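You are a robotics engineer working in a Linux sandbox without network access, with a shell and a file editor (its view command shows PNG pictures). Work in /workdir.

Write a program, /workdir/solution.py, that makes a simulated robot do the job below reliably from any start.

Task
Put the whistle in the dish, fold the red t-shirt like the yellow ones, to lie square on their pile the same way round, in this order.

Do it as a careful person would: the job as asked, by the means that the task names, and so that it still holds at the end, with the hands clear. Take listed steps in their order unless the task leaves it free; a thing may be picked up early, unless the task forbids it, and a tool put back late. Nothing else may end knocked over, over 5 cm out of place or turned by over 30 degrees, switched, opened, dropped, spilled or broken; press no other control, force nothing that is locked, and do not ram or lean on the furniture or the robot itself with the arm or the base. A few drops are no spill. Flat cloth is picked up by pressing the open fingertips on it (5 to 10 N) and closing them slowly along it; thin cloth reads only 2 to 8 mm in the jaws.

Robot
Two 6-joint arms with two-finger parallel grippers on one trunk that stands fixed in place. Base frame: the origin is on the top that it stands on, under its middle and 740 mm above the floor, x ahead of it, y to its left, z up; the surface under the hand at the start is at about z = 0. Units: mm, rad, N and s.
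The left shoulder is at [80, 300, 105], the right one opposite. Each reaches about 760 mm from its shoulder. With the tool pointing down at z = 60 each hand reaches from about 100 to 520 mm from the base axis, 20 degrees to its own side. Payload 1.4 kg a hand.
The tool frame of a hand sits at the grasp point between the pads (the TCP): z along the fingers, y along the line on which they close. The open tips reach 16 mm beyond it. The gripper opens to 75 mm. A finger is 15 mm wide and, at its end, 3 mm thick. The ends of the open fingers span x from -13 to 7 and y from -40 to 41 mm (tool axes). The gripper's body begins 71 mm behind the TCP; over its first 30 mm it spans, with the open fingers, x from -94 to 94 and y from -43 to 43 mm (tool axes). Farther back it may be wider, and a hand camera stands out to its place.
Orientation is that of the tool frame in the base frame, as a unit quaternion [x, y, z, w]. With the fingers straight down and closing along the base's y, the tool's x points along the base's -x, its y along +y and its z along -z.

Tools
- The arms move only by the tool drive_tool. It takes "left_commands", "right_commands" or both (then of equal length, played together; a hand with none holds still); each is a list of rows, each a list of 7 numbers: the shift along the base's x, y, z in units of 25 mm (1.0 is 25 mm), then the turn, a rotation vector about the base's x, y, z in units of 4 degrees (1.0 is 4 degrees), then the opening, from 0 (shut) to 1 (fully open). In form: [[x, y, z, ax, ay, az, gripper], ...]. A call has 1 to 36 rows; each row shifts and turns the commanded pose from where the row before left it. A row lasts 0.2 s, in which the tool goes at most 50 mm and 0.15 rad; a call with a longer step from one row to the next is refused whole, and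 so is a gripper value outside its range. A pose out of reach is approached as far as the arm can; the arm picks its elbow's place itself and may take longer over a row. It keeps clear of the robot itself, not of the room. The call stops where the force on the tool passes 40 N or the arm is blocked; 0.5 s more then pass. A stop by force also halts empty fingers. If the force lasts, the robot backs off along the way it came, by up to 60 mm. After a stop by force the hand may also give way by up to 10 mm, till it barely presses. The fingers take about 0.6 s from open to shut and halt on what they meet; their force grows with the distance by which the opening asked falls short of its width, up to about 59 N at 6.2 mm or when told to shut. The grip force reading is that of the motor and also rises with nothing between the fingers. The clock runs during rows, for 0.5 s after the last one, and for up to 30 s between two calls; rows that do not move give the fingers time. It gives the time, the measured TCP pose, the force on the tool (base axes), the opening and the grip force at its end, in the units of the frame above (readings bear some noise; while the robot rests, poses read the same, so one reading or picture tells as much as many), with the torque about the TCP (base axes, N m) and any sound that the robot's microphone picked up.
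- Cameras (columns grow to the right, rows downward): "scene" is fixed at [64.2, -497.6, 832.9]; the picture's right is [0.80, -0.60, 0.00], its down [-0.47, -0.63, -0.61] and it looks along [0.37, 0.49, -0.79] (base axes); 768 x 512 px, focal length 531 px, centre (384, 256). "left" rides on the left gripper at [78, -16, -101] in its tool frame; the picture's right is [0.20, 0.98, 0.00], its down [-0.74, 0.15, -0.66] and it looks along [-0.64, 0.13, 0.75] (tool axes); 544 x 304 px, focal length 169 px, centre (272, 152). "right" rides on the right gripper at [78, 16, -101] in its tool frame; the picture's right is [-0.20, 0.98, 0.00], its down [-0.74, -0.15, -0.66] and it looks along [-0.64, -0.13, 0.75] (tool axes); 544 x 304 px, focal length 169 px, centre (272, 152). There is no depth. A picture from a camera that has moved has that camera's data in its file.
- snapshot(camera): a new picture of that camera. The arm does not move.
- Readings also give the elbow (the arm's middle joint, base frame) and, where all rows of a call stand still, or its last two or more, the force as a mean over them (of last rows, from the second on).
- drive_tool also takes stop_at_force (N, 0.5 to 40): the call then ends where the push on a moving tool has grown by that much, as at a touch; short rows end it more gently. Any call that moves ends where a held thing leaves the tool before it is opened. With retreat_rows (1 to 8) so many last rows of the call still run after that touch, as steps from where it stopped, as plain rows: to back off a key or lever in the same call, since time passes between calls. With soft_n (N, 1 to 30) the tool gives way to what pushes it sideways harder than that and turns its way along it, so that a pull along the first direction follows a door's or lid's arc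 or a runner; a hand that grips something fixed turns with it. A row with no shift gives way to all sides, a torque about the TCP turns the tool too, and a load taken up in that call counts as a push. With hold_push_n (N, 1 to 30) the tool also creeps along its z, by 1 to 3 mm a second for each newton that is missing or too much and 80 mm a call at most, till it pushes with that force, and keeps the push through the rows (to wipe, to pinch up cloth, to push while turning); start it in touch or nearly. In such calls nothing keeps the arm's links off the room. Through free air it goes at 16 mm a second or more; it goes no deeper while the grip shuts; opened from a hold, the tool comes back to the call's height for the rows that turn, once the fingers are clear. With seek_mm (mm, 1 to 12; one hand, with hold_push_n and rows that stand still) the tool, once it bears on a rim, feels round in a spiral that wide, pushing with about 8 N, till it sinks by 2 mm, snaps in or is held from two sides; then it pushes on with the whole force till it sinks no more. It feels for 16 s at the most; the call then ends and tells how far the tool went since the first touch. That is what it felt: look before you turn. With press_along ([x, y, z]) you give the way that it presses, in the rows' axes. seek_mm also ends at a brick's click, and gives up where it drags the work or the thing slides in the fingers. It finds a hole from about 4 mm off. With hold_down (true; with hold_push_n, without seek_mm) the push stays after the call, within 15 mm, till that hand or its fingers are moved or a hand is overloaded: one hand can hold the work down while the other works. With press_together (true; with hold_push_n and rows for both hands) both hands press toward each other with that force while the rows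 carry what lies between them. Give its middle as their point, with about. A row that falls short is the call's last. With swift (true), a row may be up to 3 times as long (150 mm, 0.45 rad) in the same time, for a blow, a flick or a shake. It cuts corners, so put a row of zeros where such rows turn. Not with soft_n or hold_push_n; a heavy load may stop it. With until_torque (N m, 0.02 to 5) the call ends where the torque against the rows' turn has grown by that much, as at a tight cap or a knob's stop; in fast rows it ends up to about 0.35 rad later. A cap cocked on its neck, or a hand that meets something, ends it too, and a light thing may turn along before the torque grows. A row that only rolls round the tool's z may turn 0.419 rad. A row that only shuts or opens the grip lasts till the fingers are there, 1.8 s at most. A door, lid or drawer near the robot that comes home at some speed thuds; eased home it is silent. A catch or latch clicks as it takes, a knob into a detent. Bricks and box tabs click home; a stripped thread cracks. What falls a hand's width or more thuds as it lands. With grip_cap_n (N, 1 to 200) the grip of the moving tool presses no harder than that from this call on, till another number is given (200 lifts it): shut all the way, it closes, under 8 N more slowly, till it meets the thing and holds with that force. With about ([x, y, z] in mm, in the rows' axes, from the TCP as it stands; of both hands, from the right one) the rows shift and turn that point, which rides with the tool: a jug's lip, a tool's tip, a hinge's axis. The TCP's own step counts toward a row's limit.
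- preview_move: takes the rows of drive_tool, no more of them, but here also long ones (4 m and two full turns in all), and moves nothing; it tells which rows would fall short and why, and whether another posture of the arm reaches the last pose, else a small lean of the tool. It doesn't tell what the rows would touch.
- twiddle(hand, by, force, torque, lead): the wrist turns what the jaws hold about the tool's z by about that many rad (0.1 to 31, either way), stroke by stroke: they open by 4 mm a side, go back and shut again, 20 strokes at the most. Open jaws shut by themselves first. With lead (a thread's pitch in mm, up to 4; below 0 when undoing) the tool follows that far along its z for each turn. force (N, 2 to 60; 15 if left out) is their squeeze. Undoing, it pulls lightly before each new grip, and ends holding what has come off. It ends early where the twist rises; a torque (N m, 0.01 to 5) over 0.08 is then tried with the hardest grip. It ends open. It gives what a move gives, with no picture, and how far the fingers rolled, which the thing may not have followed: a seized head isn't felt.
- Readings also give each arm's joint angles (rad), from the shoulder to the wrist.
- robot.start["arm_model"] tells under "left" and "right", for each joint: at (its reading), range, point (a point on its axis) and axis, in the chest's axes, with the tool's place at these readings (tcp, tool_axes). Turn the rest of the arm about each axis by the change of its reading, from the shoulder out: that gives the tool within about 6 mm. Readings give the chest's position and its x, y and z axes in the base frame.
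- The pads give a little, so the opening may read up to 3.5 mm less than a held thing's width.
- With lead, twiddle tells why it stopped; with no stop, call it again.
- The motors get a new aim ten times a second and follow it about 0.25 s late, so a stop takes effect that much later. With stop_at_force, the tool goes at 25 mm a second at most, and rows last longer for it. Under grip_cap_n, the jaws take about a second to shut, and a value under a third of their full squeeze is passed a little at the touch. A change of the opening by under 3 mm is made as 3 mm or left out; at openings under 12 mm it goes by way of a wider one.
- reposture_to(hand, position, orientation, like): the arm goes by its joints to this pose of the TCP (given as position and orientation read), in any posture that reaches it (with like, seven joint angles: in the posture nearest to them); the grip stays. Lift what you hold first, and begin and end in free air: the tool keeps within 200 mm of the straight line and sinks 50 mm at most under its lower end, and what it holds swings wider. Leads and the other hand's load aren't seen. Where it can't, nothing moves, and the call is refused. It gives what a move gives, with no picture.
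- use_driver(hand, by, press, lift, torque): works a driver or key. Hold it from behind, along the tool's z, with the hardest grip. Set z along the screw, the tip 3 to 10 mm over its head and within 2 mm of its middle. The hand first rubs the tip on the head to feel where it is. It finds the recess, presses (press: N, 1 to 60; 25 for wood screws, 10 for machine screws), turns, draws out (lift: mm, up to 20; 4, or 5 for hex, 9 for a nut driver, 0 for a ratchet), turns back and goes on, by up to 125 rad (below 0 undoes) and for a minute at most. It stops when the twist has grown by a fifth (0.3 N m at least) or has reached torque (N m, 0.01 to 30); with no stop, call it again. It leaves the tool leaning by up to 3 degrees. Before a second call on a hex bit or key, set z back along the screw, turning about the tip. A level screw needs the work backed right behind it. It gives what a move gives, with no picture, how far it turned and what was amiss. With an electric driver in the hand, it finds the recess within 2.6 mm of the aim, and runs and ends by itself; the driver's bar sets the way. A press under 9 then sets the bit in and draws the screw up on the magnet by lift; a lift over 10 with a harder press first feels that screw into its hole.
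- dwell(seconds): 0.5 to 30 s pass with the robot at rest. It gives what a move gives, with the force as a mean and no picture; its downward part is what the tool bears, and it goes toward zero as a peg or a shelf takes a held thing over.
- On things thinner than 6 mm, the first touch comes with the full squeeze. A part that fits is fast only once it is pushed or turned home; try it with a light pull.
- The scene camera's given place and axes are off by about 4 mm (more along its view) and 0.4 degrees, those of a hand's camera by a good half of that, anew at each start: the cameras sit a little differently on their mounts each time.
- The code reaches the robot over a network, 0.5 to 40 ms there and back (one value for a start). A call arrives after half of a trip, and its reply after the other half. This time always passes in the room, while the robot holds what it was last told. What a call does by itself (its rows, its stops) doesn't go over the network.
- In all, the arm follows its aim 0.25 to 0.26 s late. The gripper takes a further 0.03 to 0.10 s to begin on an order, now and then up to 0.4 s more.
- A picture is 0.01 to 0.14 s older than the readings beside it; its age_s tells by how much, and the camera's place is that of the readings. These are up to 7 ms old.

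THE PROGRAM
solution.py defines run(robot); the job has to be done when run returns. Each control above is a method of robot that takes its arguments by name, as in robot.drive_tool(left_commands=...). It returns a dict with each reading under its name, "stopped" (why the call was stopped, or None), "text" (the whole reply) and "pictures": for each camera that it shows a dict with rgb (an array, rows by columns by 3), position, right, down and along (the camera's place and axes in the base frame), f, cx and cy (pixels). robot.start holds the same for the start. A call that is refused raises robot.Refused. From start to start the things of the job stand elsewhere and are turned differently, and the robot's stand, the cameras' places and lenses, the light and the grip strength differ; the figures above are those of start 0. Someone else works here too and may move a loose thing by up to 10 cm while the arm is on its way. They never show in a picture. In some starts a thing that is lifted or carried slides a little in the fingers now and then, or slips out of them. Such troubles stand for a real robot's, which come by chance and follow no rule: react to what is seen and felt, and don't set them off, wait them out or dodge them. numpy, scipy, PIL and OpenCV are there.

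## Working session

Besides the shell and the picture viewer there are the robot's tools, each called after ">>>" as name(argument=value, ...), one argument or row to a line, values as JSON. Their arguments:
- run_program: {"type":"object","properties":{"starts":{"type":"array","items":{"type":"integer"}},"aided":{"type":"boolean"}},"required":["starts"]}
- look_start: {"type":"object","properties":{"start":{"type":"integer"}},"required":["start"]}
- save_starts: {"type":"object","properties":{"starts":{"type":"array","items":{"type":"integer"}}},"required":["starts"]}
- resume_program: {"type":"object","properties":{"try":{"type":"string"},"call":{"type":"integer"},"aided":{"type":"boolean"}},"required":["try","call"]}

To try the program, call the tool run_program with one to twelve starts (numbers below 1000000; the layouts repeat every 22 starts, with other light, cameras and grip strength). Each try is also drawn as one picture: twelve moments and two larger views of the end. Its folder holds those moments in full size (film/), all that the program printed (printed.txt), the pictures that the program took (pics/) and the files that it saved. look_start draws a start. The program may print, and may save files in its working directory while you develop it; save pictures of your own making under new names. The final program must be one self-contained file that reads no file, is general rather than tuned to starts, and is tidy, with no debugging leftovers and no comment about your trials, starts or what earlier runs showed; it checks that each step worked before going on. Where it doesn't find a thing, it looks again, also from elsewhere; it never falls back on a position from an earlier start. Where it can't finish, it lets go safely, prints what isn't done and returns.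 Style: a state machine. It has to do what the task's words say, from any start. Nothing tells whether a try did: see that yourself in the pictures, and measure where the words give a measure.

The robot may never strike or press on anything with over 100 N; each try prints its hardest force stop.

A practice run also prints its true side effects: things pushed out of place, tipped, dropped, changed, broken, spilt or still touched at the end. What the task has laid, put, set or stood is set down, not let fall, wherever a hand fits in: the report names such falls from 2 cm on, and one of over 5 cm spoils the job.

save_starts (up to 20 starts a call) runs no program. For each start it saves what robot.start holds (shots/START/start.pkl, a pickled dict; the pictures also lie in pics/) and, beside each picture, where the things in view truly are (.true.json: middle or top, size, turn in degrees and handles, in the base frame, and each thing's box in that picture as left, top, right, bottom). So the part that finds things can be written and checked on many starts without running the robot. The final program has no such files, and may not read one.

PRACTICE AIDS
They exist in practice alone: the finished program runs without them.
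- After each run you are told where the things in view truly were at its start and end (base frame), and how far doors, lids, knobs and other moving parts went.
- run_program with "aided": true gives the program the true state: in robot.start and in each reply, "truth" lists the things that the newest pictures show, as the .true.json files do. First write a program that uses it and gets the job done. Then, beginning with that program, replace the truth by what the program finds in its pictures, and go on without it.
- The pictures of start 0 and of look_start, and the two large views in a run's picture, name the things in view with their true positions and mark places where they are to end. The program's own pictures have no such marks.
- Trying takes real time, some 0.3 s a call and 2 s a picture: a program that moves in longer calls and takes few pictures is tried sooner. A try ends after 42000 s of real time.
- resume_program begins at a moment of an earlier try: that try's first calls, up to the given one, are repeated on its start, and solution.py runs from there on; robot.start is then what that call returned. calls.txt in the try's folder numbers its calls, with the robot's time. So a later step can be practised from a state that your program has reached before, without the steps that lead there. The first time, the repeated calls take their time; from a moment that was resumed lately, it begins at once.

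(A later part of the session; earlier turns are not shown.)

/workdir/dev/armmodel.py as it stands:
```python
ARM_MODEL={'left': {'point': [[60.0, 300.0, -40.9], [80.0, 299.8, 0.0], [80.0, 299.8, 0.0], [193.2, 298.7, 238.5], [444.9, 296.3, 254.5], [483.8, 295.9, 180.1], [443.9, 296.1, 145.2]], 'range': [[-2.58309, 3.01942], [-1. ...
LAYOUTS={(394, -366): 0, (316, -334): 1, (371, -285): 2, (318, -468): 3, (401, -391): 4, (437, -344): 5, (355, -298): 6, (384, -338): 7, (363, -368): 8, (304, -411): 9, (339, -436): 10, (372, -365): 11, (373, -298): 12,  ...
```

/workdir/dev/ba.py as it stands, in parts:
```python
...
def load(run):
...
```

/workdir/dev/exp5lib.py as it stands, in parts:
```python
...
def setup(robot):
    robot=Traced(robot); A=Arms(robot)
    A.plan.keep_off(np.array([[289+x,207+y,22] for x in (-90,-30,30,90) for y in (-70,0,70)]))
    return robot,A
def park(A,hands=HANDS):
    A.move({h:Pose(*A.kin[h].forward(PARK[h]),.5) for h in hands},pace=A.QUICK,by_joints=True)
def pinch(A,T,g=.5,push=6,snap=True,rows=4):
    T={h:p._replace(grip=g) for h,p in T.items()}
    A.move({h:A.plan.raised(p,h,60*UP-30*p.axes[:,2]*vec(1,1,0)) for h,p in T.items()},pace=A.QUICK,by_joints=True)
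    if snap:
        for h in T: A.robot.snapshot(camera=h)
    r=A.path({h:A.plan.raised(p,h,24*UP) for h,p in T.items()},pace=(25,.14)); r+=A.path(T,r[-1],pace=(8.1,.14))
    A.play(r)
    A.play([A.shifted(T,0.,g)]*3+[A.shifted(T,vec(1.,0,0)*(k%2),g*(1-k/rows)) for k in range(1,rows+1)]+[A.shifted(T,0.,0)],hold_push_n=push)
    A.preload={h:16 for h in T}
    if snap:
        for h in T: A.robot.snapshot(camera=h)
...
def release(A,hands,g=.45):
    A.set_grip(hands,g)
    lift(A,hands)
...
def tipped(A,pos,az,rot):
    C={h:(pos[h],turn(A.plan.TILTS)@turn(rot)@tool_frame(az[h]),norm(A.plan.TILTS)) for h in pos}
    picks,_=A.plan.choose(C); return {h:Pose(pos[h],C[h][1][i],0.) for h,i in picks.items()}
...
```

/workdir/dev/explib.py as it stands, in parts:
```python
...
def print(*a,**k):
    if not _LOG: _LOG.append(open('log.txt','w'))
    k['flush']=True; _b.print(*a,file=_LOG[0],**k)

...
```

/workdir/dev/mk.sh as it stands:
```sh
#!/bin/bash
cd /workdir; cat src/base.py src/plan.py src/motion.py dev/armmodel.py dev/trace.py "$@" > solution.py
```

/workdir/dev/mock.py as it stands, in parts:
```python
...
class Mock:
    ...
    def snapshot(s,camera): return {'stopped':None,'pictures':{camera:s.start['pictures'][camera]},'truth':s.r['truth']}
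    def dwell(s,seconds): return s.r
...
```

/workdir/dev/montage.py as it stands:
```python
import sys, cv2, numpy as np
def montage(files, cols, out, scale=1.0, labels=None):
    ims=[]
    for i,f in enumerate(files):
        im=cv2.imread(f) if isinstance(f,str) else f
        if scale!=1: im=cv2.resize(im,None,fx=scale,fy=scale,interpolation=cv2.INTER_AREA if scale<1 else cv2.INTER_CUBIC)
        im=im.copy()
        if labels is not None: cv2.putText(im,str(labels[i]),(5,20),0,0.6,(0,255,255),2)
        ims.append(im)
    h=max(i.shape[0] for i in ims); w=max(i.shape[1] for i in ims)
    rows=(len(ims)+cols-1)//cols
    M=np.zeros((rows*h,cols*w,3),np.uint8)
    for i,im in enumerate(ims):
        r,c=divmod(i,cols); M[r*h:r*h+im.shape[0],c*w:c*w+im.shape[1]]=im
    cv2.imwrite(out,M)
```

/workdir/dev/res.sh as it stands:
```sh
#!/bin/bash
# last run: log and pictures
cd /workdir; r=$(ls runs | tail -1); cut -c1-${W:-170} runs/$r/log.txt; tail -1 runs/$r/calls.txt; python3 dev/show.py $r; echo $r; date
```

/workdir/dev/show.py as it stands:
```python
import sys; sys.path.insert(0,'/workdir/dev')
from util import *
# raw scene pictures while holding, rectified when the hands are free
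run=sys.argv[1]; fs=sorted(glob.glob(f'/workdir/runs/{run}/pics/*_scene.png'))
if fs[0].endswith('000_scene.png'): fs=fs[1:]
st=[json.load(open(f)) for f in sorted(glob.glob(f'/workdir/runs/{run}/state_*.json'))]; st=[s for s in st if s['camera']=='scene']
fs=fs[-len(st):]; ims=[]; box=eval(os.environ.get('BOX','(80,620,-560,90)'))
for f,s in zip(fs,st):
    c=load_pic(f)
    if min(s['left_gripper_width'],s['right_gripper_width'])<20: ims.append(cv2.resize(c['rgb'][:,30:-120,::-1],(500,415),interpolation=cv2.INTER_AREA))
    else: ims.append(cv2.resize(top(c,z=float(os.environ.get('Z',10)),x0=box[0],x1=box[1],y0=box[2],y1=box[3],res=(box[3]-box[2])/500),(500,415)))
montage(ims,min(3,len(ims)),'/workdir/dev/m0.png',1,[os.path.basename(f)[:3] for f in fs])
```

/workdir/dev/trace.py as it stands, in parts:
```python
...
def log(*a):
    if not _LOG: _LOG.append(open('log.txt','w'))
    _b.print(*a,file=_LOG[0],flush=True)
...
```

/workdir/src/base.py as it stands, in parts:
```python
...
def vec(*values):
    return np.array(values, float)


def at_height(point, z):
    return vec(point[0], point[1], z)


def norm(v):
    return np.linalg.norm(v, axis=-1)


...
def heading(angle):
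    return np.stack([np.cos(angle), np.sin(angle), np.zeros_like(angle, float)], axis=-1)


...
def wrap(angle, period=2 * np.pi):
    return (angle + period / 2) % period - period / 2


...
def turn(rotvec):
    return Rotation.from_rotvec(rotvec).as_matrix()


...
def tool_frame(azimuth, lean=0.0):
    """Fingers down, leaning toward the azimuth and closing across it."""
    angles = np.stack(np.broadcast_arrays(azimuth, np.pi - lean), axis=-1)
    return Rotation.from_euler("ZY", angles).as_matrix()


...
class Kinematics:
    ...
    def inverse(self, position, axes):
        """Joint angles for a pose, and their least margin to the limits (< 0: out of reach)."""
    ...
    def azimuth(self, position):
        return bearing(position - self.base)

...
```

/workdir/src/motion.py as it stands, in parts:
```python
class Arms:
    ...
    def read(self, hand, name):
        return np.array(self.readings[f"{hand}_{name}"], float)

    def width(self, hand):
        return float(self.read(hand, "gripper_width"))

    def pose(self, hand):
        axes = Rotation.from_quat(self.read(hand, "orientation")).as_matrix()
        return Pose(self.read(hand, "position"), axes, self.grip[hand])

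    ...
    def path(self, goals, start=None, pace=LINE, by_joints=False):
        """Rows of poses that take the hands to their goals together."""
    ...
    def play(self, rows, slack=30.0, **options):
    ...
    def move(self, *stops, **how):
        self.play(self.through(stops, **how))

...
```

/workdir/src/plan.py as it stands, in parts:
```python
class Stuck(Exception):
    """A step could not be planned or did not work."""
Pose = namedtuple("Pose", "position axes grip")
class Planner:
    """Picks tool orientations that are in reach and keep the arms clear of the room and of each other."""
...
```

View /workdir/dev/m0.png

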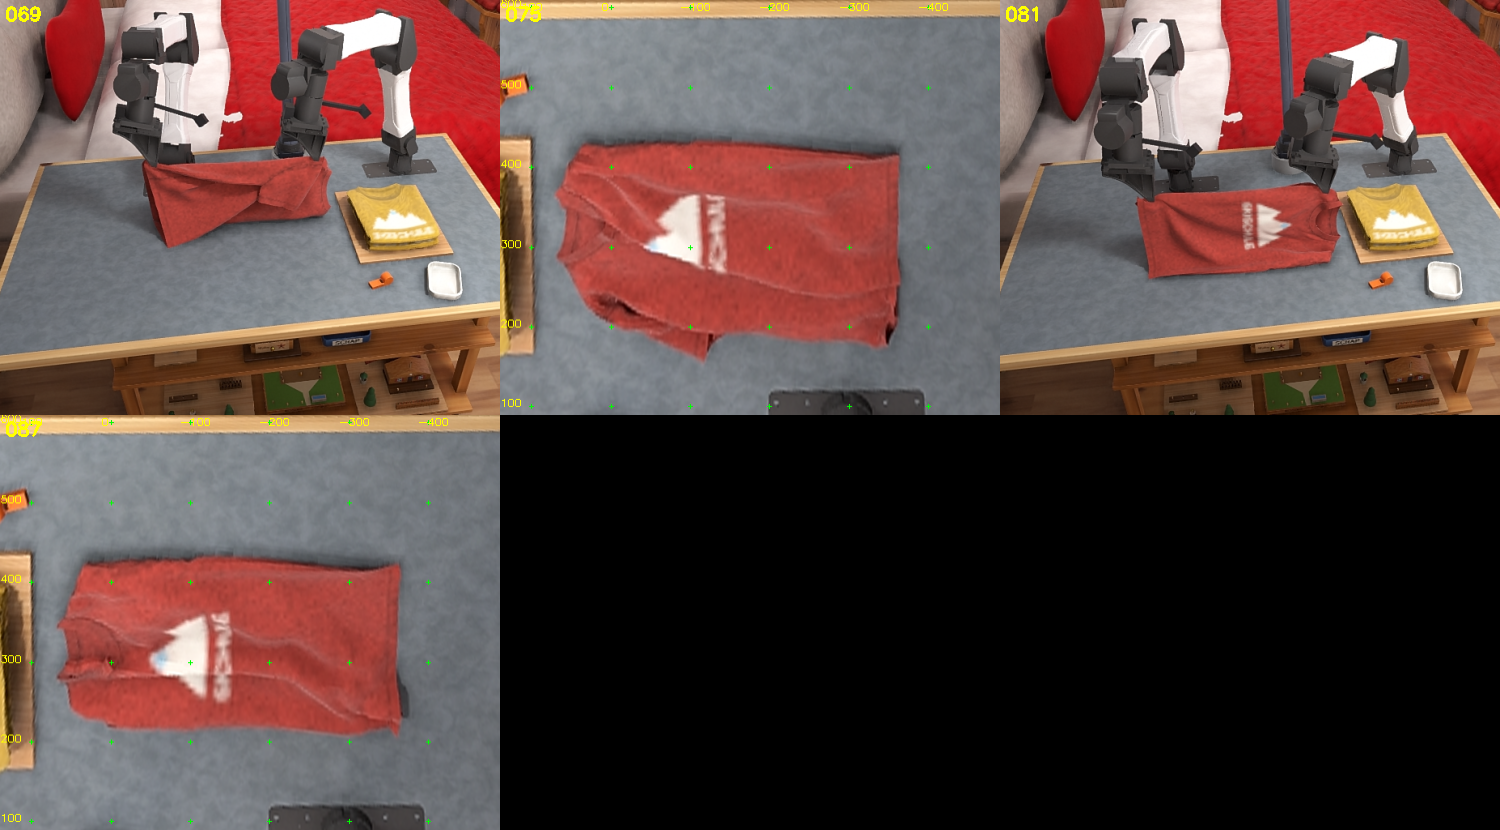

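```bash
cd /workdir; python3 - <<'E'
import sys; sys.path.insert(0,'dev')
from util import *
a=cv2.imread('runs/020_start4/pics/069_scene.png')[170:330,180:470]
b=cv2.imread('runs/015_start4/pics/077_scene.png')[120:335,140:490]
fs=sorted(glob.glob('runs/015_start4/pics/*_right.png')); print(fs)
c=cv2.imread(fs[-1])[40:304,120:430]
d=cv2.imread(sorted(glob.glob('runs/015_start4/pics/*_left.png'))[-1])[40:304,120:430]
f=lambda im:cv2.resize(im,(700,430),interpolation=cv2.INTER_CUBIC)
cv2.imwrite('dev/m0.png',np.vstack([np.hstack([f(a),f(b)]),np.hstack([f(c),f(d)])]))
E
```

```text
['runs/015_start4/pics/066_right.png', 'runs/015_start4/pics/072_right.png']
```

View /workdir/dev/m0.png

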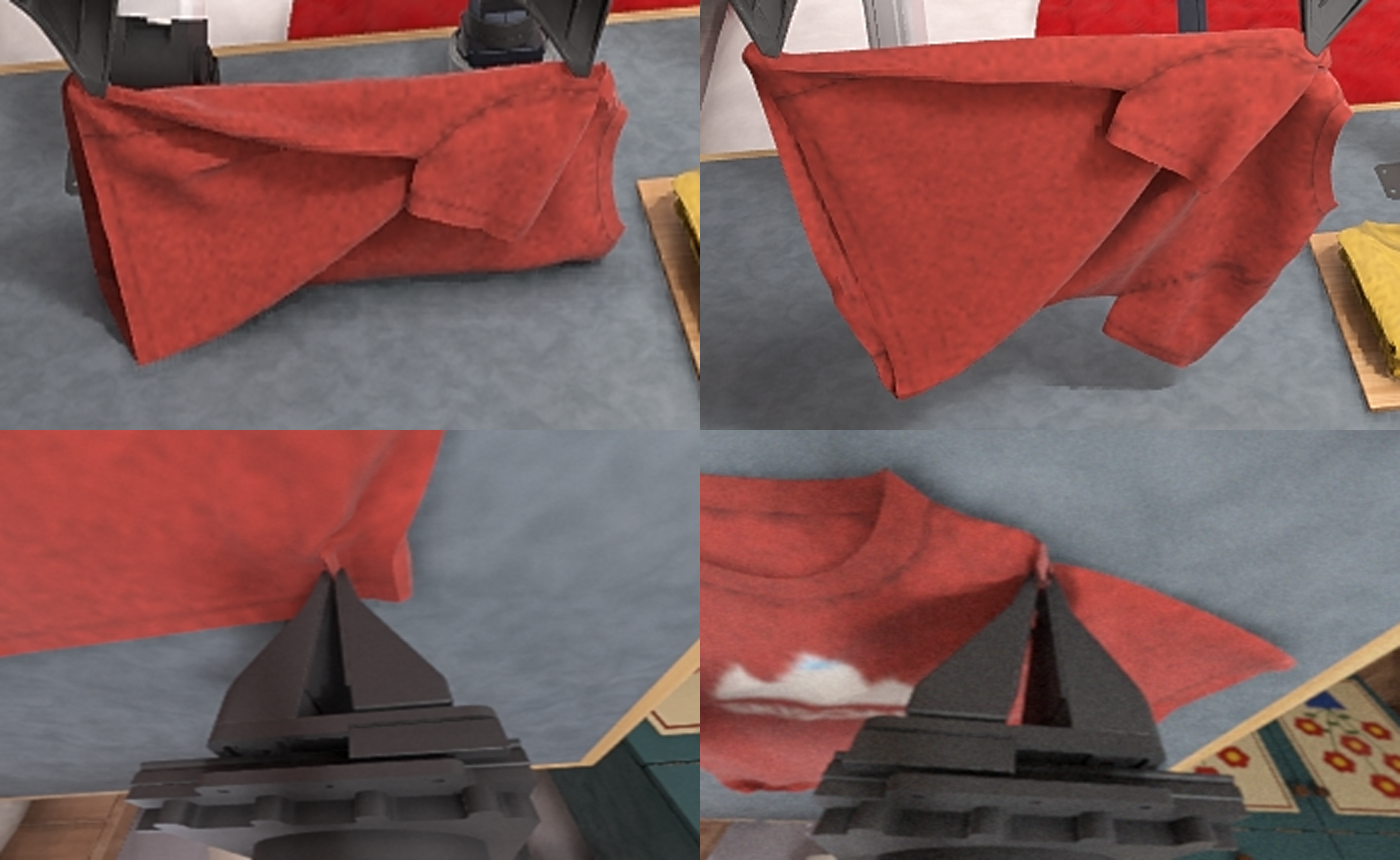

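```bash
cd /workdir; cat > dev/exp5.py <<'E'
def run(robot):
    robot,A=setup(robot)
    h='right'
    for (x,y),az,g,push,tilt in (((400,-348),0.,.5,7,0),((310,-338),-np.pi/2,.9,13,0),((245,-352),0.,.6,8,.12)):
        R=turn(vec(tilt,0,0))@tool_frame(np.array(az))
        T={h:Pose(vec(x,y,22),R,0.)}
        pinch(A,T,g=g,push=push,snap=False)
        P=A.pose(h)
        A.move({h:P._replace(position=at_height(P.position,95))}); robot.snapshot(camera='scene'); robot.snapshot(camera=h)
        A.move({h:P._replace(position=at_height(P.position,28)+vec(0,-5,0))})
        release(A,[h],.35)
    park(A,[h]); robot.snapshot(camera='scene')
E
dev/mk.sh dev/exp5lib.py dev/exp5.py
```

```text
(no output)
```

>>> resume_program(
  try="011_start4",
  call=50,
  aided=true,
)

```text
start 4: the program ran to its end; ended at 110 s after 29 calls; force stops 0; side effects: none; picture: runs/021_start4/film.png
truly, at the start (base frame, mm): whistle middle [488.0, 130.0, 11.0], turned 105.0 degrees; dish top [506.0, 265.0, 4.0], turned -18.0 degrees; red t-shirt middle [401.0, -391.0, 28.0], its own corners (two of the hem, then the upper outer ends) [[405.0, -331.0, 36.0], [426.0, -384.0, 1.0], [391.0, -445.0, 1.0], [363.0, -290.0, 15.0]], the middle of its top edge [341.0, -391.0, 2.0], 20% lying open; dish middle [506.0, 265.0, 9.0], turned -18.0 degrees; folded yellow t-shirt middle [289.0, 207.0, 39.0], turned 91.0 degrees; folded yellow t-shirt middle [285.0, 209.0, 18.0], turned 90.0 degrees; laundry board middle [288.0, 208.0, 4.0], turned 91.0 degrees
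truly, at the end (base frame, mm): whistle middle [488.0, 130.0, 11.0], turned 105.0 degrees; dish top [506.0, 265.0, 4.0], turned -18.0 degrees; red t-shirt middle [320.0, -171.0, 7.0], its own corners (two of the hem, then the upper outer ends) [[228.0, -385.0, 8.0], [403.0, -391.0, 3.0], [542.0, -70.0, 10.0], [184.0, -152.0, 14.0]], the middle of its top edge [306.0, 35.0, 2.0], 75% lying open
```

```bash
cd /workdir; grep -v "w[2-7][0-9]\.. g0\|snap" runs/021_start4/log.txt | cut -c1-120; python3 - <<'E'
import sys; sys.path.insert(0,'dev')
from util import *
a=[cv2.resize(cv2.imread(f)[190:350,130:370],(480,320),interpolation=cv2.INTER_CUBIC) for f in sorted(glob.glob('runs/021_start4/pics/*_scene.png'))[-4:-1]]
b=[cv2.resize(cv2.imread(f)[20:234,110:430],(480,320),interpolation=cv2.INTER_CUBIC) for f in sorted(glob.glob('runs/021_start4/pics/*_right.png'))[-3:]]
cv2.imwrite('dev/m0.png',np.vstack([np.hstack(a),np.hstack(b)]))
E
```

```text
[3] w59 t72.5 | r [405, -349, 18] F[0, 0, 8] w2.6 g17 
[4] w66 t73.5 | r [401, -348, 88] F[-2, 0, -1] w2.6 g16 
[7] w73 t74.4 | r [410, -352, 43] F[1, 0, 1] w2.6 g17 
[12] w152 t87.9 | r [306, -337, 20] F[-2, -1, 13] w5.5 g7 
[13] w161 t89.3 | r [308, -337, 91] F[1, 0, -2] w3.6 g58 
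[16] w168 t90.3 | r [308, -341, 36] F[0, 0, 1] w3.6 g58 
[21] w237 t103.9 | r [248, -353, 19] F[0, -2, 10] w2.9 g58 
[22] w244 t104.8 | r [245, -350, 97] F[-1, 0, -1] w2.9 g58 
[25] w251 t105.8 | r [251, -357, 39] F[1, 0, 1] w2.9 g58 
```

View /workdir/dev/m0.png

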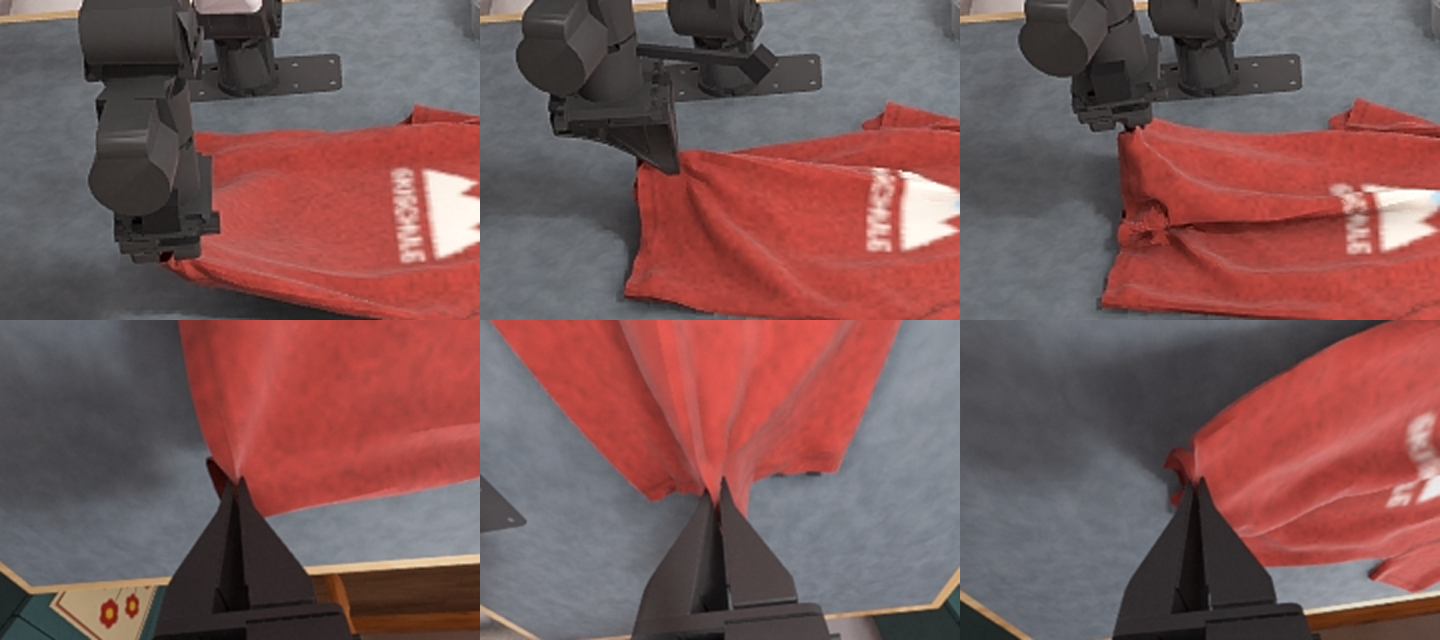

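```bash
cd /workdir; cat >> dev/exp5lib.py <<'E'
def transfer(A,c,along,offs,pile,L=225,g=.45,push=7,step=45):
    """c: middle of the fold line; along: bearing toward the collar; offs: hand -> offset along the line (+ = to be left)"""
    c=vec(*c,24); tw=wrap(np.pi-along)
    def pts(c,s,k=1): return {h:c+heading(along-np.pi/2+tw*s)*o*k for h,o in offs.items()}
    start=vec(pile[0]-112,pile[1],50+L+22); end=vec(pile[0]+100,pile[1],50+36)
    T,az,cost=A.plan.pinch(pts(c,0),along,{h:(p,tw) for h,p in pts(start,1).items()},1.5); log('transfer',cost,az)
    top=at_height(c,L+75); over=start+vec(40,0,40)
    def at(c,s,tip=0): return tipped(A,pts(c,s,1.03),{h:A.kin[h].azimuth(p)+np.clip(wrap(az[h]+tw*s-A.kin[h].azimuth(p)),-1.9,1.9) for h,p in pts(c,s).items()},vec(0,tip,0))
    up=[at(at_height(c,70),0),at(top,0)]
    go=[at(top+(over-top)*s+vec(50,0,0)*np.sin(np.pi*s),s) for s in (.25,.5,.75,1)]+[at(start,1)]
    down=[at(start+(end-start)*s,1,.4*s) for s in (.33,.66,1)]
    pinch(A,T,g=g,snap=False,push=push)
    if min(A.width(h) for h in offs)<1: log('EMPTY'); raise Stuck('empty')
    A.move(*up,pace=(step,.14)); A.robot.snapshot(camera='scene')
    A.move(*go,pace=(35,.12)); A.robot.snapshot(camera='scene')
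    A.move(*down,pace=(30,.14))
    release(A,list(offs),.3); park(A); A.robot.snapshot(camera='scene')
E
cat > dev/exp5.py <<'E'
def run(robot):
    robot,A=setup(robot)
    transfer(A,(320,-163),np.pi/2,{'left':82,'right':-82},(289,207))
    robot.dwell(seconds=.5)
E
dev/mk.sh dev/exp5lib.py dev/exp5.py; python3 dev/mock.py 4 | cut -c1-150
```

```text
=== start 4Traceback (most recent call last):
  File "/workdir/dev/mock.py", line 49, in <module>
    print('=== start',i); m.run(Mock(int(i),hook))
                          ~~~~~^^^^^^^^^^^^^^^^^^^
  File "/workdir/solution.py", line 498, in run
    transfer(A,(320,-163),np.pi/2,{'left':82,'right':-82},(289,207))
    ~~~~~~~~^^^^^^^^^^^^^^^^^^^^^^^^^^^^^^^^^^^^^^^^^^^^^^^^^^^^^^^^
  File "/workdir/solution.py", line 488, in transfer
    go=[at(top+(over-top)*s+vec(50,0,0)*np.sin(np.pi*s),s) for s in (.25,.5,.75,1)]+[at(start,1)]
                                                                                     ~~^^^^^^^^^
  File "/workdir/solution.py", line 486, in at
    def at(c,s,tip=0): return tipped(A,pts(c,s,1.03),{h:A.kin[h].azimuth(p)+np.clip(wrap(az[h]+tw*s-A.kin[h].azimuth(p)),-1.9,1.9) for h,p in pts(c,s).items()},vec(0,tip,0))
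                              ~~~~~~^^^^^^^^^^^^^^^^^^^^^^^^^^^^^^^^^^^^^^^^^^^^^^^^^^^^^^^^^^^^^^^^^^^^^^^^^^^^^^^^^^^^^^^^^^^^^^^^^^^^^^^^^^^^^^^^^^^^^^^^^^^^^^^^^^^^^^^^^
  File "/workdir/solution.py", line 467, in tipped
    picks,_=A.plan.choose(C); return {h:Pose(pos[h],C[h][1][i],0.) for h,i in picks.items()}
            ~~~~~~~~~~~~~^^^
  File "/workdir/solution.py", line 177, in choose
    found = {h: self.options(h, *c) for h, c in candidates.items()}
                ~~~~~~~~~~~~^^^^^^^
  File "/workdir/solution.py", line 164, in options
    raise Stuck("a place is out of reach")
sol.Stuck: a place is out of reach
```

>>> resume_program(
  try="020_start4",
  call=71,
  aided=true,
)

```text
start 4: the program crashed; ended at 94 s after 0 calls; force stops 0; side effects: none; picture: runs/022_start4/film.png
truly, at the start (base frame, mm): whistle middle [488.0, 130.0, 11.0], turned 105.0 degrees; dish top [506.0, 265.0, 4.0], turned -18.0 degrees; red t-shirt middle [401.0, -391.0, 28.0], its own corners (two of the hem, then the upper outer ends) [[405.0, -331.0, 36.0], [426.0, -384.0, 1.0], [391.0, -445.0, 1.0], [363.0, -290.0, 15.0]], the middle of its top edge [341.0, -391.0, 2.0], 20% lying open; dish middle [506.0, 265.0, 9.0], turned -18.0 degrees; folded yellow t-shirt middle [289.0, 207.0, 39.0], turned 91.0 degrees; folded yellow t-shirt middle [285.0, 209.0, 18.0], turned 90.0 degrees; laundry board middle [288.0, 208.0, 4.0], turned 91.0 degrees
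truly, at the end (base frame, mm): whistle middle [488.0, 130.0, 11.0], turned 105.0 degrees; dish top [506.0, 265.0, 4.0], turned -18.0 degrees; red t-shirt middle [304.0, -143.0, 9.0], its own corners (two of the hem, then the upper outer ends) [[257.0, -362.0, 4.0], [359.0, -358.0, 2.0], [336.0, -39.0, 1.0], [248.0, -110.0, 12.0]], the middle of its top edge [291.0, 54.0, 2.0], 56% lying open
Traceback (most recent call last):
  File "solution.py", line 498, in run
    transfer(A,(320,-163),np.pi/2,{'left':82,'right':-82},(289,207))
    ~~~~~~~~^^^^^^^^^^^^^^^^^^^^^^^^^^^^^^^^^^^^^^^^^^^^^^^^^^^^^^^^
  File "solution.py", line 488, in transfer
    go=[at(top+(over-top)*s+vec(50,0,0)*np.sin(np.pi*s),s) for s in (.25,.5,.75,1)]+[at(start,1)]
                                                                                     ~~^^^^^^^^^
  File "solution.py", line 486, in at
    def at(c,s,tip=0): return tipped(A,pts(c,s,1.03),{h:A.kin[h].azimuth(p)+np.clip(wrap(az[h]+tw*s-A.kin[h].azimuth(p)),-1.9,1.9) for h,p in pts(c,s).items()},vec(0,tip,0))
                              ~~~~~~^^^^^^^^^^^^^^^^^^^^^^^^^^^^^^^^^^^^^^^^^^^^^^^^^^^^^^^^^^^^^^^^^^^^^^^^^^^^^^^^^^^^^^^^^^^^^^^^^^^^^^^^^^^^^^^^^^^^^^^^^^^^^^^^^^^^^^^^^
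  File "solution.py", line 467, in tipped
    picks,_=A.plan.choose(C); return {h:Pose(pos[h],C[h][1][i],0.) for h,i in picks.items()}
            ~~~~~~~~~~~~~^^^
  File "solution.py", line 177, in choose
    found = {h: self.options(h, *c) for h, c in candidates.items()}
                ~~~~~~~~~~~~^^^^^^^
  File "solution.py", line 164, in options
    raise Stuck("a place is out of reach")
<run_path>.Stuck: a place is out of reach
```

```bash
cd /workdir; W=260 Z=55 BOX="(130,460,10,410)" dev/res.sh
```

```text
transfer 1.860039045981896 {'left': np.float64(-0.2617993877991496), 'right': np.float64(0.0)}
71 93.5 s dwell
022_start4
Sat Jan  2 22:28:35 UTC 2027Traceback (most recent call last):
  File "/workdir/dev/show.py", line 5, in <module>
    if fs[0].endswith('000_scene.png'): fs=fs[1:]
       ~~^^^
IndexError: list index out of range
```

View /workdir/dev/m0.png

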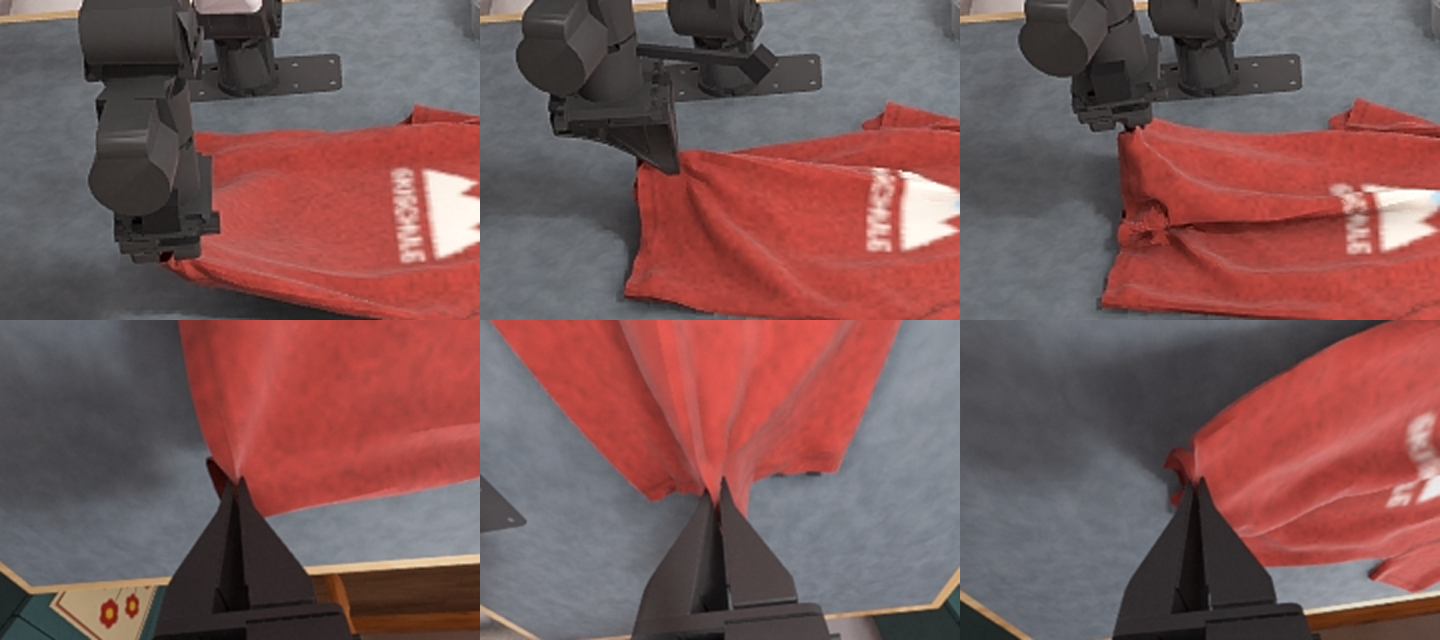

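```bash
cd /workdir; cat > dev/lib.py <<'E'
import sys; sys.path.insert(0,'/workdir/dev')
from util import *
for _f in ('src/base.py','src/plan.py','src/motion.py','dev/armmodel.py'): exec(open('/workdir/'+_f).read())
E
python3 - <<'E'
exec(open('/workdir/dev/lib.py').read())
P=Planner(ARM_MODEL); k=P.kin['left']; print(k.low.round(2),k.high.round(2))
rng=np.random.default_rng(0); R=Rotation.random(60000,random_state=0).as_matrix()
for pos in [(177,291,297),(145,300,297),(145,200,297),(145,360,297),(195,300,297),(200,291,260),(250,291,220)]:
    q,m=k.inverse(vec(*pos),R); ok=m>.08
    out=[]
    for az in (np.pi/2,-np.pi/2):
        D=tool_frame(np.array(az)); ang=Rotation.from_matrix(R[ok]@D.T).as_rotvec(); i=norm(ang).argmin()
        # closing direction nearly along x or within the x-z plane
        c=np.abs(R[ok][:,1,1])<.25; j=np.where(c,norm(ang),9).argmin()
        out.append(f"az{az:+.1f}: rot {np.degrees(ang[i]).round()} | plane {np.degrees(ang[j]).round()} q {q[ok][j].round(1)}")
    print(pos,ok.mean().round(3),*out,sep='\n    ')
# layouts
L=[]
for i in range(22):
    t=json.load(open(f'/workdir/shots/{i}/pics/000_scene.true.json'))['things']
    p=[a for a in t if a['name'].startswith('folded')][0]; L.append((i,*p['centre'][:2],p['yaw']))
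print([tuple(int(v) for v in l) for l in L])
E
```

```text
[-3.02 -1.54  0.64 -1.54 -1.54 -2.06] [2.58 2.06 3.05 1.54 1.54 2.06]
(177, 291, 297)
    0.0
    az+1.6: rot [ 29. -45. -48.] | plane [ 38. -46. -74.] q [ 0.1 -0.9  1.8  1.4  0.1 -0.1]
    az-1.6: rot [-37. -44.  52.] | plane [-48. -39.  91.] q [ 0.1 -0.9  1.8  1.4  0.1 -0.1]Traceback (most recent call last):
  File "<stdin>", line 8, in <module>
ValueError: attempt to get argmin of an empty sequence
```

```bash
cd /workdir; python3 - <<'E'
exec(open('/workdir/dev/lib.py').read())
P=Planner(ARM_MODEL); k=P.kin['left']
for z in (230,260,290,320):
    s=f'z{z}: '
    for r in (90,110,130,150,170,200):
        o=[]
        for roll in (0,np.pi/2,np.pi):
            le=np.radians(np.arange(-60,100,2.)); R=turn(le[:,None]*vec(0,-1,0))@tool_frame(np.array(roll)); q,m=k.inverse(vec(60+r,300,z),R)
            ok=m>.05; o.append(f'{np.degrees(le[ok].min()):.0f}..{np.degrees(le[ok].max()):.0f}' if ok.any() else '-')
        s+=f' r{r}[{o[0]}|{o[1]}]'
    print(s)
for i in range(22):
    t=json.load(open(f'/workdir/shots/{i}/pics/000_scene.true.json'))['things']
    p=[a for a in t if a['name'].startswith('folded')][0]; a=np.radians(p['yaw']-90); c=vec(*p['centre'][:2],0)
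    l=c-95*heading(np.array(a))+75*heading(np.array(a+np.pi/2)); e=c+100*heading(np.array(a))-75*heading(np.array(a+np.pi/2))
    print(i,p['centre'][:2],p['yaw'],'left r',round(norm(l-k.base)),'right end r',round(norm(e-P.kin['right'].base)),end=' ; ' if i%2==0 else '\n')
E
```

```text
z230:  r90[40..46|-] r110[34..54|-] r130[30..62|-] r150[26..74|30..54] r170[22..82|24..88] r200[20..88|20..86]
z260:  r90[46..46|-] r110[42..54|-] r130[36..62|-] r150[34..74|-] r170[30..88|32..88] r200[26..94|28..92]
z290:  r90[-|-] r110[48..54|-] r130[44..62|-] r150[40..74|-] r170[36..94|40..92] r200[34..98|34..98]
z320:  r90[-|-] r110[52..54|-] r130[50..62|-] r150[46..74|-] r170[44..96|48..92] r200[40..98|40..98]
0 [282.0, 242.0] 86.0 left r 135 right end r 559 ; 1 [280.0, 222.0] 84.0 left r 134 right end r 537
2 [292.0, 261.0] 83.0 left r 154 right end r 573 ; 3 [262.0, 121.0] 92.0 left r 150 right end r 464
4 [289.0, 207.0] 91.0 left r 134 right end r 545 ; 5 [291.0, 261.0] 90.0 left r 141 right end r 588
6 [288.0, 255.0] 92.0 left r 133 right end r 586 ; 7 [293.0, 225.0] 89.0 left r 139 right end r 558
8 [282.0, 194.0] 79.0 left r 144 right end r 505 ; 9 [255.0, 109.0] 84.0 left r 152 right end r 433
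10 [281.0, 125.0] 100.0 left r 164 right end r 496 ; 11 [304.0, 216.0] 101.0 left r 139 right end r 583
12 [288.0, 210.0] 96.0 left r 128 right end r 558 ; 13 [309.0, 186.0] 95.0 left r 155 right end r 550
14 [292.0, 208.0] 87.0 left r 142 right end r 539 ; 15 [285.0, 182.0] 83.0 left r 143 right end r 506
16 [296.0, 243.0] 89.0 left r 144 right end r 574 ; 17 [299.0, 209.0] 82.0 left r 155 right end r 533
18 [302.0, 257.0] 91.0 left r 149 right end r 593 ; 19 [301.0, 232.0] 87.0 left r 151 right end r 564
20 [309.0, 268.0] 88.0 left r 163 right end r 600 ; 21 [292.0, 282.0] 92.0 left r 145 right end r 610
```

```bash
cd /workdir; python3 - <<'E'
s=open('/workdir/dev/exp5lib.py').read()
s=s.replace("start=vec(pile[0]-112,pile[1],50+L+22); end=vec(pile[0]+100,pile[1],50+36)","start=vec(pile[0]-97,pile[1],50+L+12); end=vec(pile[0]+102,pile[1],50+36)")
s=s.replace("T,az,cost=A.plan.pinch(pts(c,0),along,{h:(p,tw) for h,p in pts(start,1).items()},1.5)","T,az,cost=A.plan.pinch(pts(c,0),along+np.pi/2,{h:(p,tw) for h,p in pts(start,1).items()},1.0)")
s=s.replace("down=[at(start+(end-start)*s,1,.4*s) for s in (.33,.66,1)]","down=[at(start+(end-start)*s,1,0) for s in (.15,.33,.66,1)]")
open('/workdir/dev/exp5lib.py','w').write(s)
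E
cat > dev/exp5.py <<'E'
def run(robot):
    robot,A=setup(robot)
    transfer(A,(320,-163),np.pi/2,{'left':84,'right':-84},(289,207),g=.45)
    robot.dwell(seconds=.5)
E
dev/mk.sh dev/exp5lib.py dev/exp5.py; python3 dev/mock.py 4 2>&1 | cut -c1-150 | tail -22
```

```text
=== start 4
transfer 1.0273392404490722 {'left': np.float64(4.71238898038469), 'right': np.float64(1.5707963267948966)}
[1] w0 t1.7 | l [404, -140, 84] F[0, 0, -1] w33.75 g0 | r [236, -163, 84] F[0, 0, 0] w33.75 g0  
[2] w0 t3.2 | l [404, -157, 24] F[0, 0, -1] w33.75 g0 | r [236, -163, 24] F[0, 0, 0] w33.75 g0  
[3] w0 t5.3 | l [404, -157, 24] F[0, 0, -1] w3 g15 | r [236, -163, 24] F[0, 0, 0] w3 g15  
[4] w0 t7.4 | l [406, -163, 300] F[0, 0, -1] w3 g15 | r [234, -163, 300] F[0, 0, 0] w3 g15  
[5] snap 1 scene {'own_corners': [[405.0, -331.0, 36.0], [426.0, -384.0, 1.0], [391.0, -445.0, 1.0], [363.0, -290.0, 15.0]], 'neck': [341.0, -391.0, 2
[6] w0 t11.9 | l [192, 294, 287] F[0, 0, -1] w3 g15 | r [192, 120, 287] F[0, 0, 0] w3 g15  
[7] snap 2 scene {'own_corners': [[405.0, -331.0, 36.0], [426.0, -384.0, 1.0], [391.0, -445.0, 1.0], [363.0, -290.0, 15.0]], 'neck': [341.0, -391.0, 2
[8] w0 t15.0 | l [391, 294, 86] F[0, 0, -1] w3 g15 | r [391, 120, 86] F[0, 0, 0] w3 g15  
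[9] w0 t15.7 | l [391, 294, 86] F[0, 0, -1] w22.5 g0 | r [391, 120, 86] F[0, 0, 0] w22.5 g0  
[10] w0 t16.8 | l [391, 294, 161] F[0, 0, -1] w22.5 g0 | r [384, 117, 160] F[0, 0, 0] w22.5 g0  
[11] w0 t19.9 | l [197, 514, 443] F[0, 0, -1] w37.5 g0 | r [197, -514, 443] F[0, 0, 0] w37.5 g0  
[12] snap 3 scene {'own_corners': [[405.0, -331.0, 36.0], [426.0, -384.0, 1.0], [391.0, -445.0, 1.0], [363.0, -290.0, 15.0]], 'neck': [341.0, -391.0, 
[13] w0 t19.9 | l [197, 514, 443] F[0, 0, -1] w37.5 g0 | r [197, -514, 443] F[0, 0, 0] w37.5 g0  
```

>>> resume_program(
  try="020_start4",
  call=71,
  aided=true,
)

```text
start 4: the program crashed; ended at 105 s after 4 calls; force stops 0; side effects: ski tee is still touched; picture: runs/023_start4/film.png
truly, at the start (base frame, mm): whistle middle [488.0, 130.0, 11.0], turned 105.0 degrees; dish top [506.0, 265.0, 4.0], turned -18.0 degrees; red t-shirt middle [401.0, -391.0, 28.0], its own corners (two of the hem, then the upper outer ends) [[405.0, -331.0, 36.0], [426.0, -384.0, 1.0], [391.0, -445.0, 1.0], [363.0, -290.0, 15.0]], the middle of its top edge [341.0, -391.0, 2.0], 20% lying open; dish middle [506.0, 265.0, 9.0], turned -18.0 degrees; folded yellow t-shirt middle [289.0, 207.0, 39.0], turned 91.0 degrees; folded yellow t-shirt middle [285.0, 209.0, 18.0], turned 90.0 degrees; laundry board middle [288.0, 208.0, 4.0], turned 91.0 degrees
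truly, at the end (base frame, mm): whistle middle [488.0, 130.0, 11.0], turned 105.0 degrees; dish top [506.0, 265.0, 4.0], turned -18.0 degrees; red t-shirt middle [292.0, -150.0, 183.0], its own corners (two of the hem, then the upper outer ends) [[209.0, -182.0, 105.0], [387.0, -233.0, 52.0], [432.0, -165.0, 86.0], [233.0, -153.0, 149.0]], the middle of its top edge [224.0, -117.0, 111.0], 23% lying open; folded yellow t-shirt middle [289.0, 207.0, 39.0], turned 91.0 degrees; folded yellow t-shirt middle [285.0, 209.0, 18.0], turned 90.0 degrees
Traceback (most recent call last):
  File "solution.py", line 498, in run
    transfer(A,(320,-163),np.pi/2,{'left':84,'right':-84},(289,207),g=.45)
    ~~~~~~~~^^^^^^^^^^^^^^^^^^^^^^^^^^^^^^^^^^^^^^^^^^^^^^^^^^^^^^^^^^^^^^
  File "solution.py", line 492, in transfer
    A.move(*up,pace=(step,.14)); A.robot.snapshot(camera='scene')
    ~~~~~~^^^^^^^^^^^^^^^^^^^^^
  File "solution.py", line 324, in move
    self.play(self.through(stops, **how))
    ~~~~~~~~~^^^^^^^^^^^^^^^^^^^^^^^^^^^^
  File "solution.py", line 321, in play
    raise Stuck("a hand fell short of its goal")
<run_path>.Stuck: a hand fell short of its goal
```

```bash
cd /workdir; W=230 Z=55 BOX="(130,460,10,410)" dev/res.sh
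```

```text
transfer 1.0273392404490722 {'left': np.float64(4.71238898038469), 'right': np.float64(1.5707963267948966)}
[1] w2 t96.6 | l [396, -149, 91] F[-4, 4, -2] w33.8 g0 | r [229, -163, 88] F[0, -1, 0] w34.1 g0 
[2] w7 t98.1 | l [407, -156, 30] F[-4, 4, 0] w33.8 g0 | r [236, -160, 23] F[0, 0, 2] w34.1 g0 
[3] w51 t103.2 | l [412, -182, 28] F[-4, 5, 7] w1.8 g58 | r [239, -161, 17] F[0, 0, 7] w2.8 g58 
[4] w67 t105.3 | l [395, -161, 260] F[-1, 1, 0] w1.8 g58 | r [233, -165, 303] F[2, 0, -2] w2.5 g58 
75 105.3 s drive_tool
023_start4
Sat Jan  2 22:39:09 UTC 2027Traceback (most recent call last):
  File "/workdir/dev/show.py", line 5, in <module>
    if fs[0].endswith('000_scene.png'): fs=fs[1:]
       ~~^^^
IndexError: list index out of range
```

View /workdir/dev/m0.png

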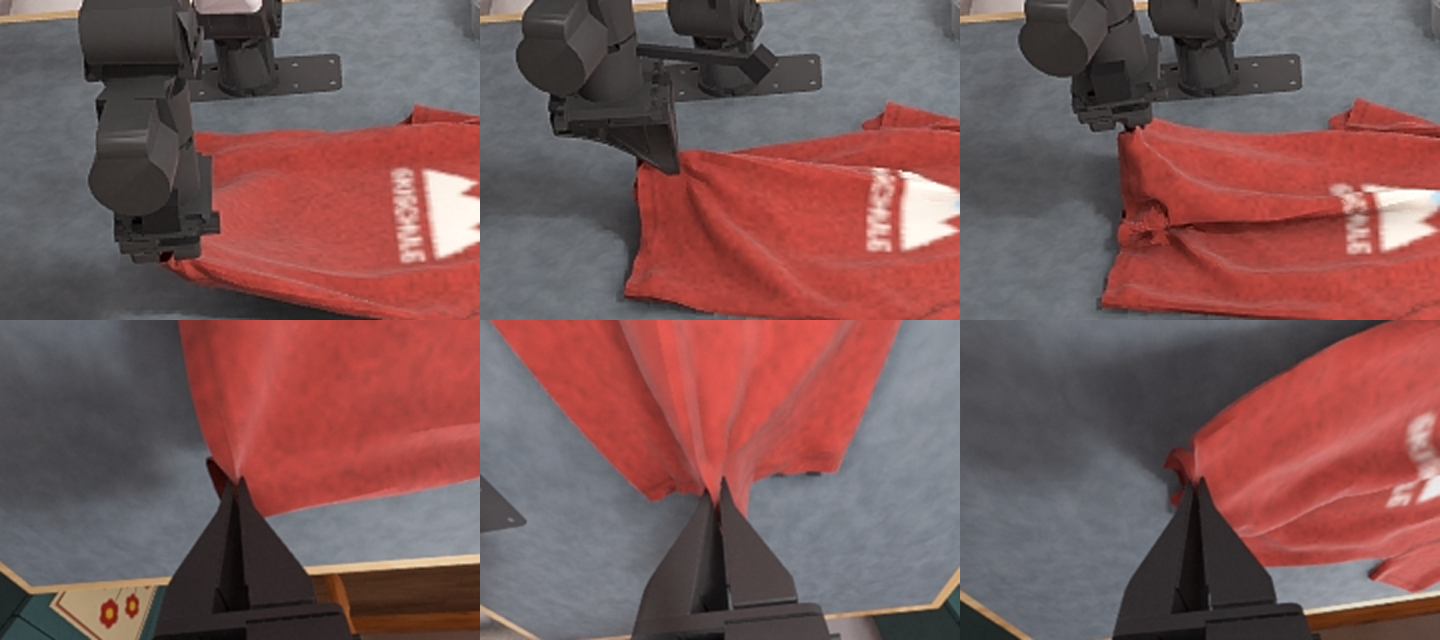

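```bash
cd /workdir; python3 - <<'E'
s=open('/workdir/dev/exp5lib.py').read()
s=s.replace("hold_push_n=push)\n    A.preload={h:16 for h in T}","hold_push_n=push,press_along=[0,0,-1])\n    A.preload={h:16 for h in T}")
s=s.replace("    A.move(*up,pace=(step,.14)); A.robot.snapshot(camera='scene')\n    A.move(*go","    A.play(A.path(up[0],pace=(step,.14)),slack=80); A.move(up[1],pace=(step,.14)); A.robot.snapshot(camera='scene')\n    A.move(*go")
open('/workdir/dev/exp5lib.py','w').write(s)
E
sed -i 's#^cd /workdir; r=#cd /workdir; rm -f dev/m0.png; r=#' dev/res.sh
dev/mk.sh dev/exp5lib.py dev/exp5.py; python3 dev/mock.py 4 2>&1 | cut -c1-150 | tail -2
```

```text
[14] w0 t20.4 | l [197, 514, 443] F[0, 0, -1] w37.5 g0 | r [197, -514, 443] F[0, 0, 0] w37.5 g0  
```

>>> resume_program(
  try="020_start4",
  call=71,
  aided=true,
)

```text
start 4: the program ran to its end; ended at 118 s after 14 calls; force stops 0; side effects: none; picture: runs/024_start4/film.png
truly, at the start (base frame, mm): whistle middle [488.0, 130.0, 11.0], turned 105.0 degrees; dish top [506.0, 265.0, 4.0], turned -18.0 degrees; red t-shirt middle [401.0, -391.0, 28.0], its own corners (two of the hem, then the upper outer ends) [[405.0, -331.0, 36.0], [426.0, -384.0, 1.0], [391.0, -445.0, 1.0], [363.0, -290.0, 15.0]], the middle of its top edge [341.0, -391.0, 2.0], 20% lying open; dish middle [506.0, 265.0, 9.0], turned -18.0 degrees; folded yellow t-shirt middle [289.0, 207.0, 39.0], turned 91.0 degrees; folded yellow t-shirt middle [285.0, 209.0, 18.0], turned 90.0 degrees; laundry board middle [288.0, 208.0, 4.0], turned 91.0 degrees
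truly, at the end (base frame, mm): whistle middle [488.0, 130.0, 11.0], turned 105.0 degrees; dish top [506.0, 265.0, 4.0], turned -18.0 degrees; red t-shirt middle [290.0, 197.0, 59.0], its own corners (two of the hem, then the upper outer ends) [[250.0, 70.0, 2.0], [253.0, 302.0, 35.0], [261.0, 311.0, 25.0], [247.0, 143.0, 53.0]], the middle of its top edge [176.0, 174.0, 51.0], 36% lying open
```

```bash
cd /workdir; W=230 Z=55 BOX="(130,460,10,410)" dev/res.sh
```

```text
transfer 1.0273392404490722 {'left': np.float64(4.71238898038469), 'right': np.float64(1.5707963267948966)}
[1] w2 t96.6 | l [396, -149, 91] F[-4, 4, -2] w33.8 g0 | r [229, -163, 88] F[0, -1, 0] w34.1 g0 
[2] w6 t98.1 | l [407, -156, 30] F[-3, 3, 0] w33.8 g0 | r [236, -161, 24] F[0, 0, 2] w34.1 g0 
[3] w30 t101.2 | l [410, -163, 28] F[0, 0, 8] w1.9 g32 | r [238, -162, 17] F[-1, 0, 8] w2.5 g55 
[4] w37 t102.1 | l [404, -154, 59] F[-1, 1, 0] w1.9 g32 | r [232, -164, 74] F[0, 0, -1] w2.5 g56 
[5] w48 t104.1 | l [400, -172, 284] F[-1, 0, -1] w1.8 g32 | r [236, -162, 300] F[2, -1, -2] w2.4 g54 
[6] snap 1 scene {'own_corners': [[208.0, -158.0, 85.0], [400.0, -234.0, 70.0], [453.0, -185.0, 115.0], [281.0, -138.0, 158.0]], 'neck': [245.0, -111.0, 111.0], 'lies_open': 0.22, 'top_z': 314.0}
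[7] w78 t108.8 | l [199, 297, 304] F[2, 1, -1] w1.9 g32 | r [188, 122, 294] F[0, -1, 0] w2.3 g54 
[8] snap 2 scene {'own_corners': [[181.0, 107.0, 77.0], [289.0, 313.0, 103.0], [209.0, 336.0, 128.0], [186.0, 161.0, 124.0]], 'neck': [155.0, 176.0, 87.0], 'lies_open': 0.2, 'top_z': 294.0}
[9] w103 t112.2 | l [384, 297, 86] F[-2, 0, -2] w1.9 g32 | r [383, 120, 86] F[-1, -3, 0] w2.3 g54 
[10] w111 t113.1 | l [384, 297, 86] F[-1, 0, -1] w22.9 g0 | r [385, 121, 86] F[-1, -2, -1] w22.3 g0 
[11] w120 t114.2 | l [389, 296, 154] F[0, -1, 0] w22.9 g0 | r [382, 120, 145] F[0, -1, -1] w22.3 g0 
[12] w122 t117.4 | l [199, 516, 443] F[0, 0, -3] w37.9 g0 | r [196, -519, 455] F[0, 0, -3] w37.3 g0 
[13] snap 3 scene {'own_corners': [[250.0, 70.0, 2.0], [253.0, 302.0, 35.0], [261.0, 311.0, 25.0], [247.0, 143.0, 53.0]], 'neck': [176.0, 174.0, 51.0], 'lies_open': 0.36, 'top_z': 94.0}
[14] w124 t118.4 | l [198, 517, 443] F[0, -1, -2] w37.9 g0 | r [196, -519, 455] F[1, 0, 0] w37.3 g0 
85 118.4 s dwell
024_start4
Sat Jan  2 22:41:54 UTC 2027
```

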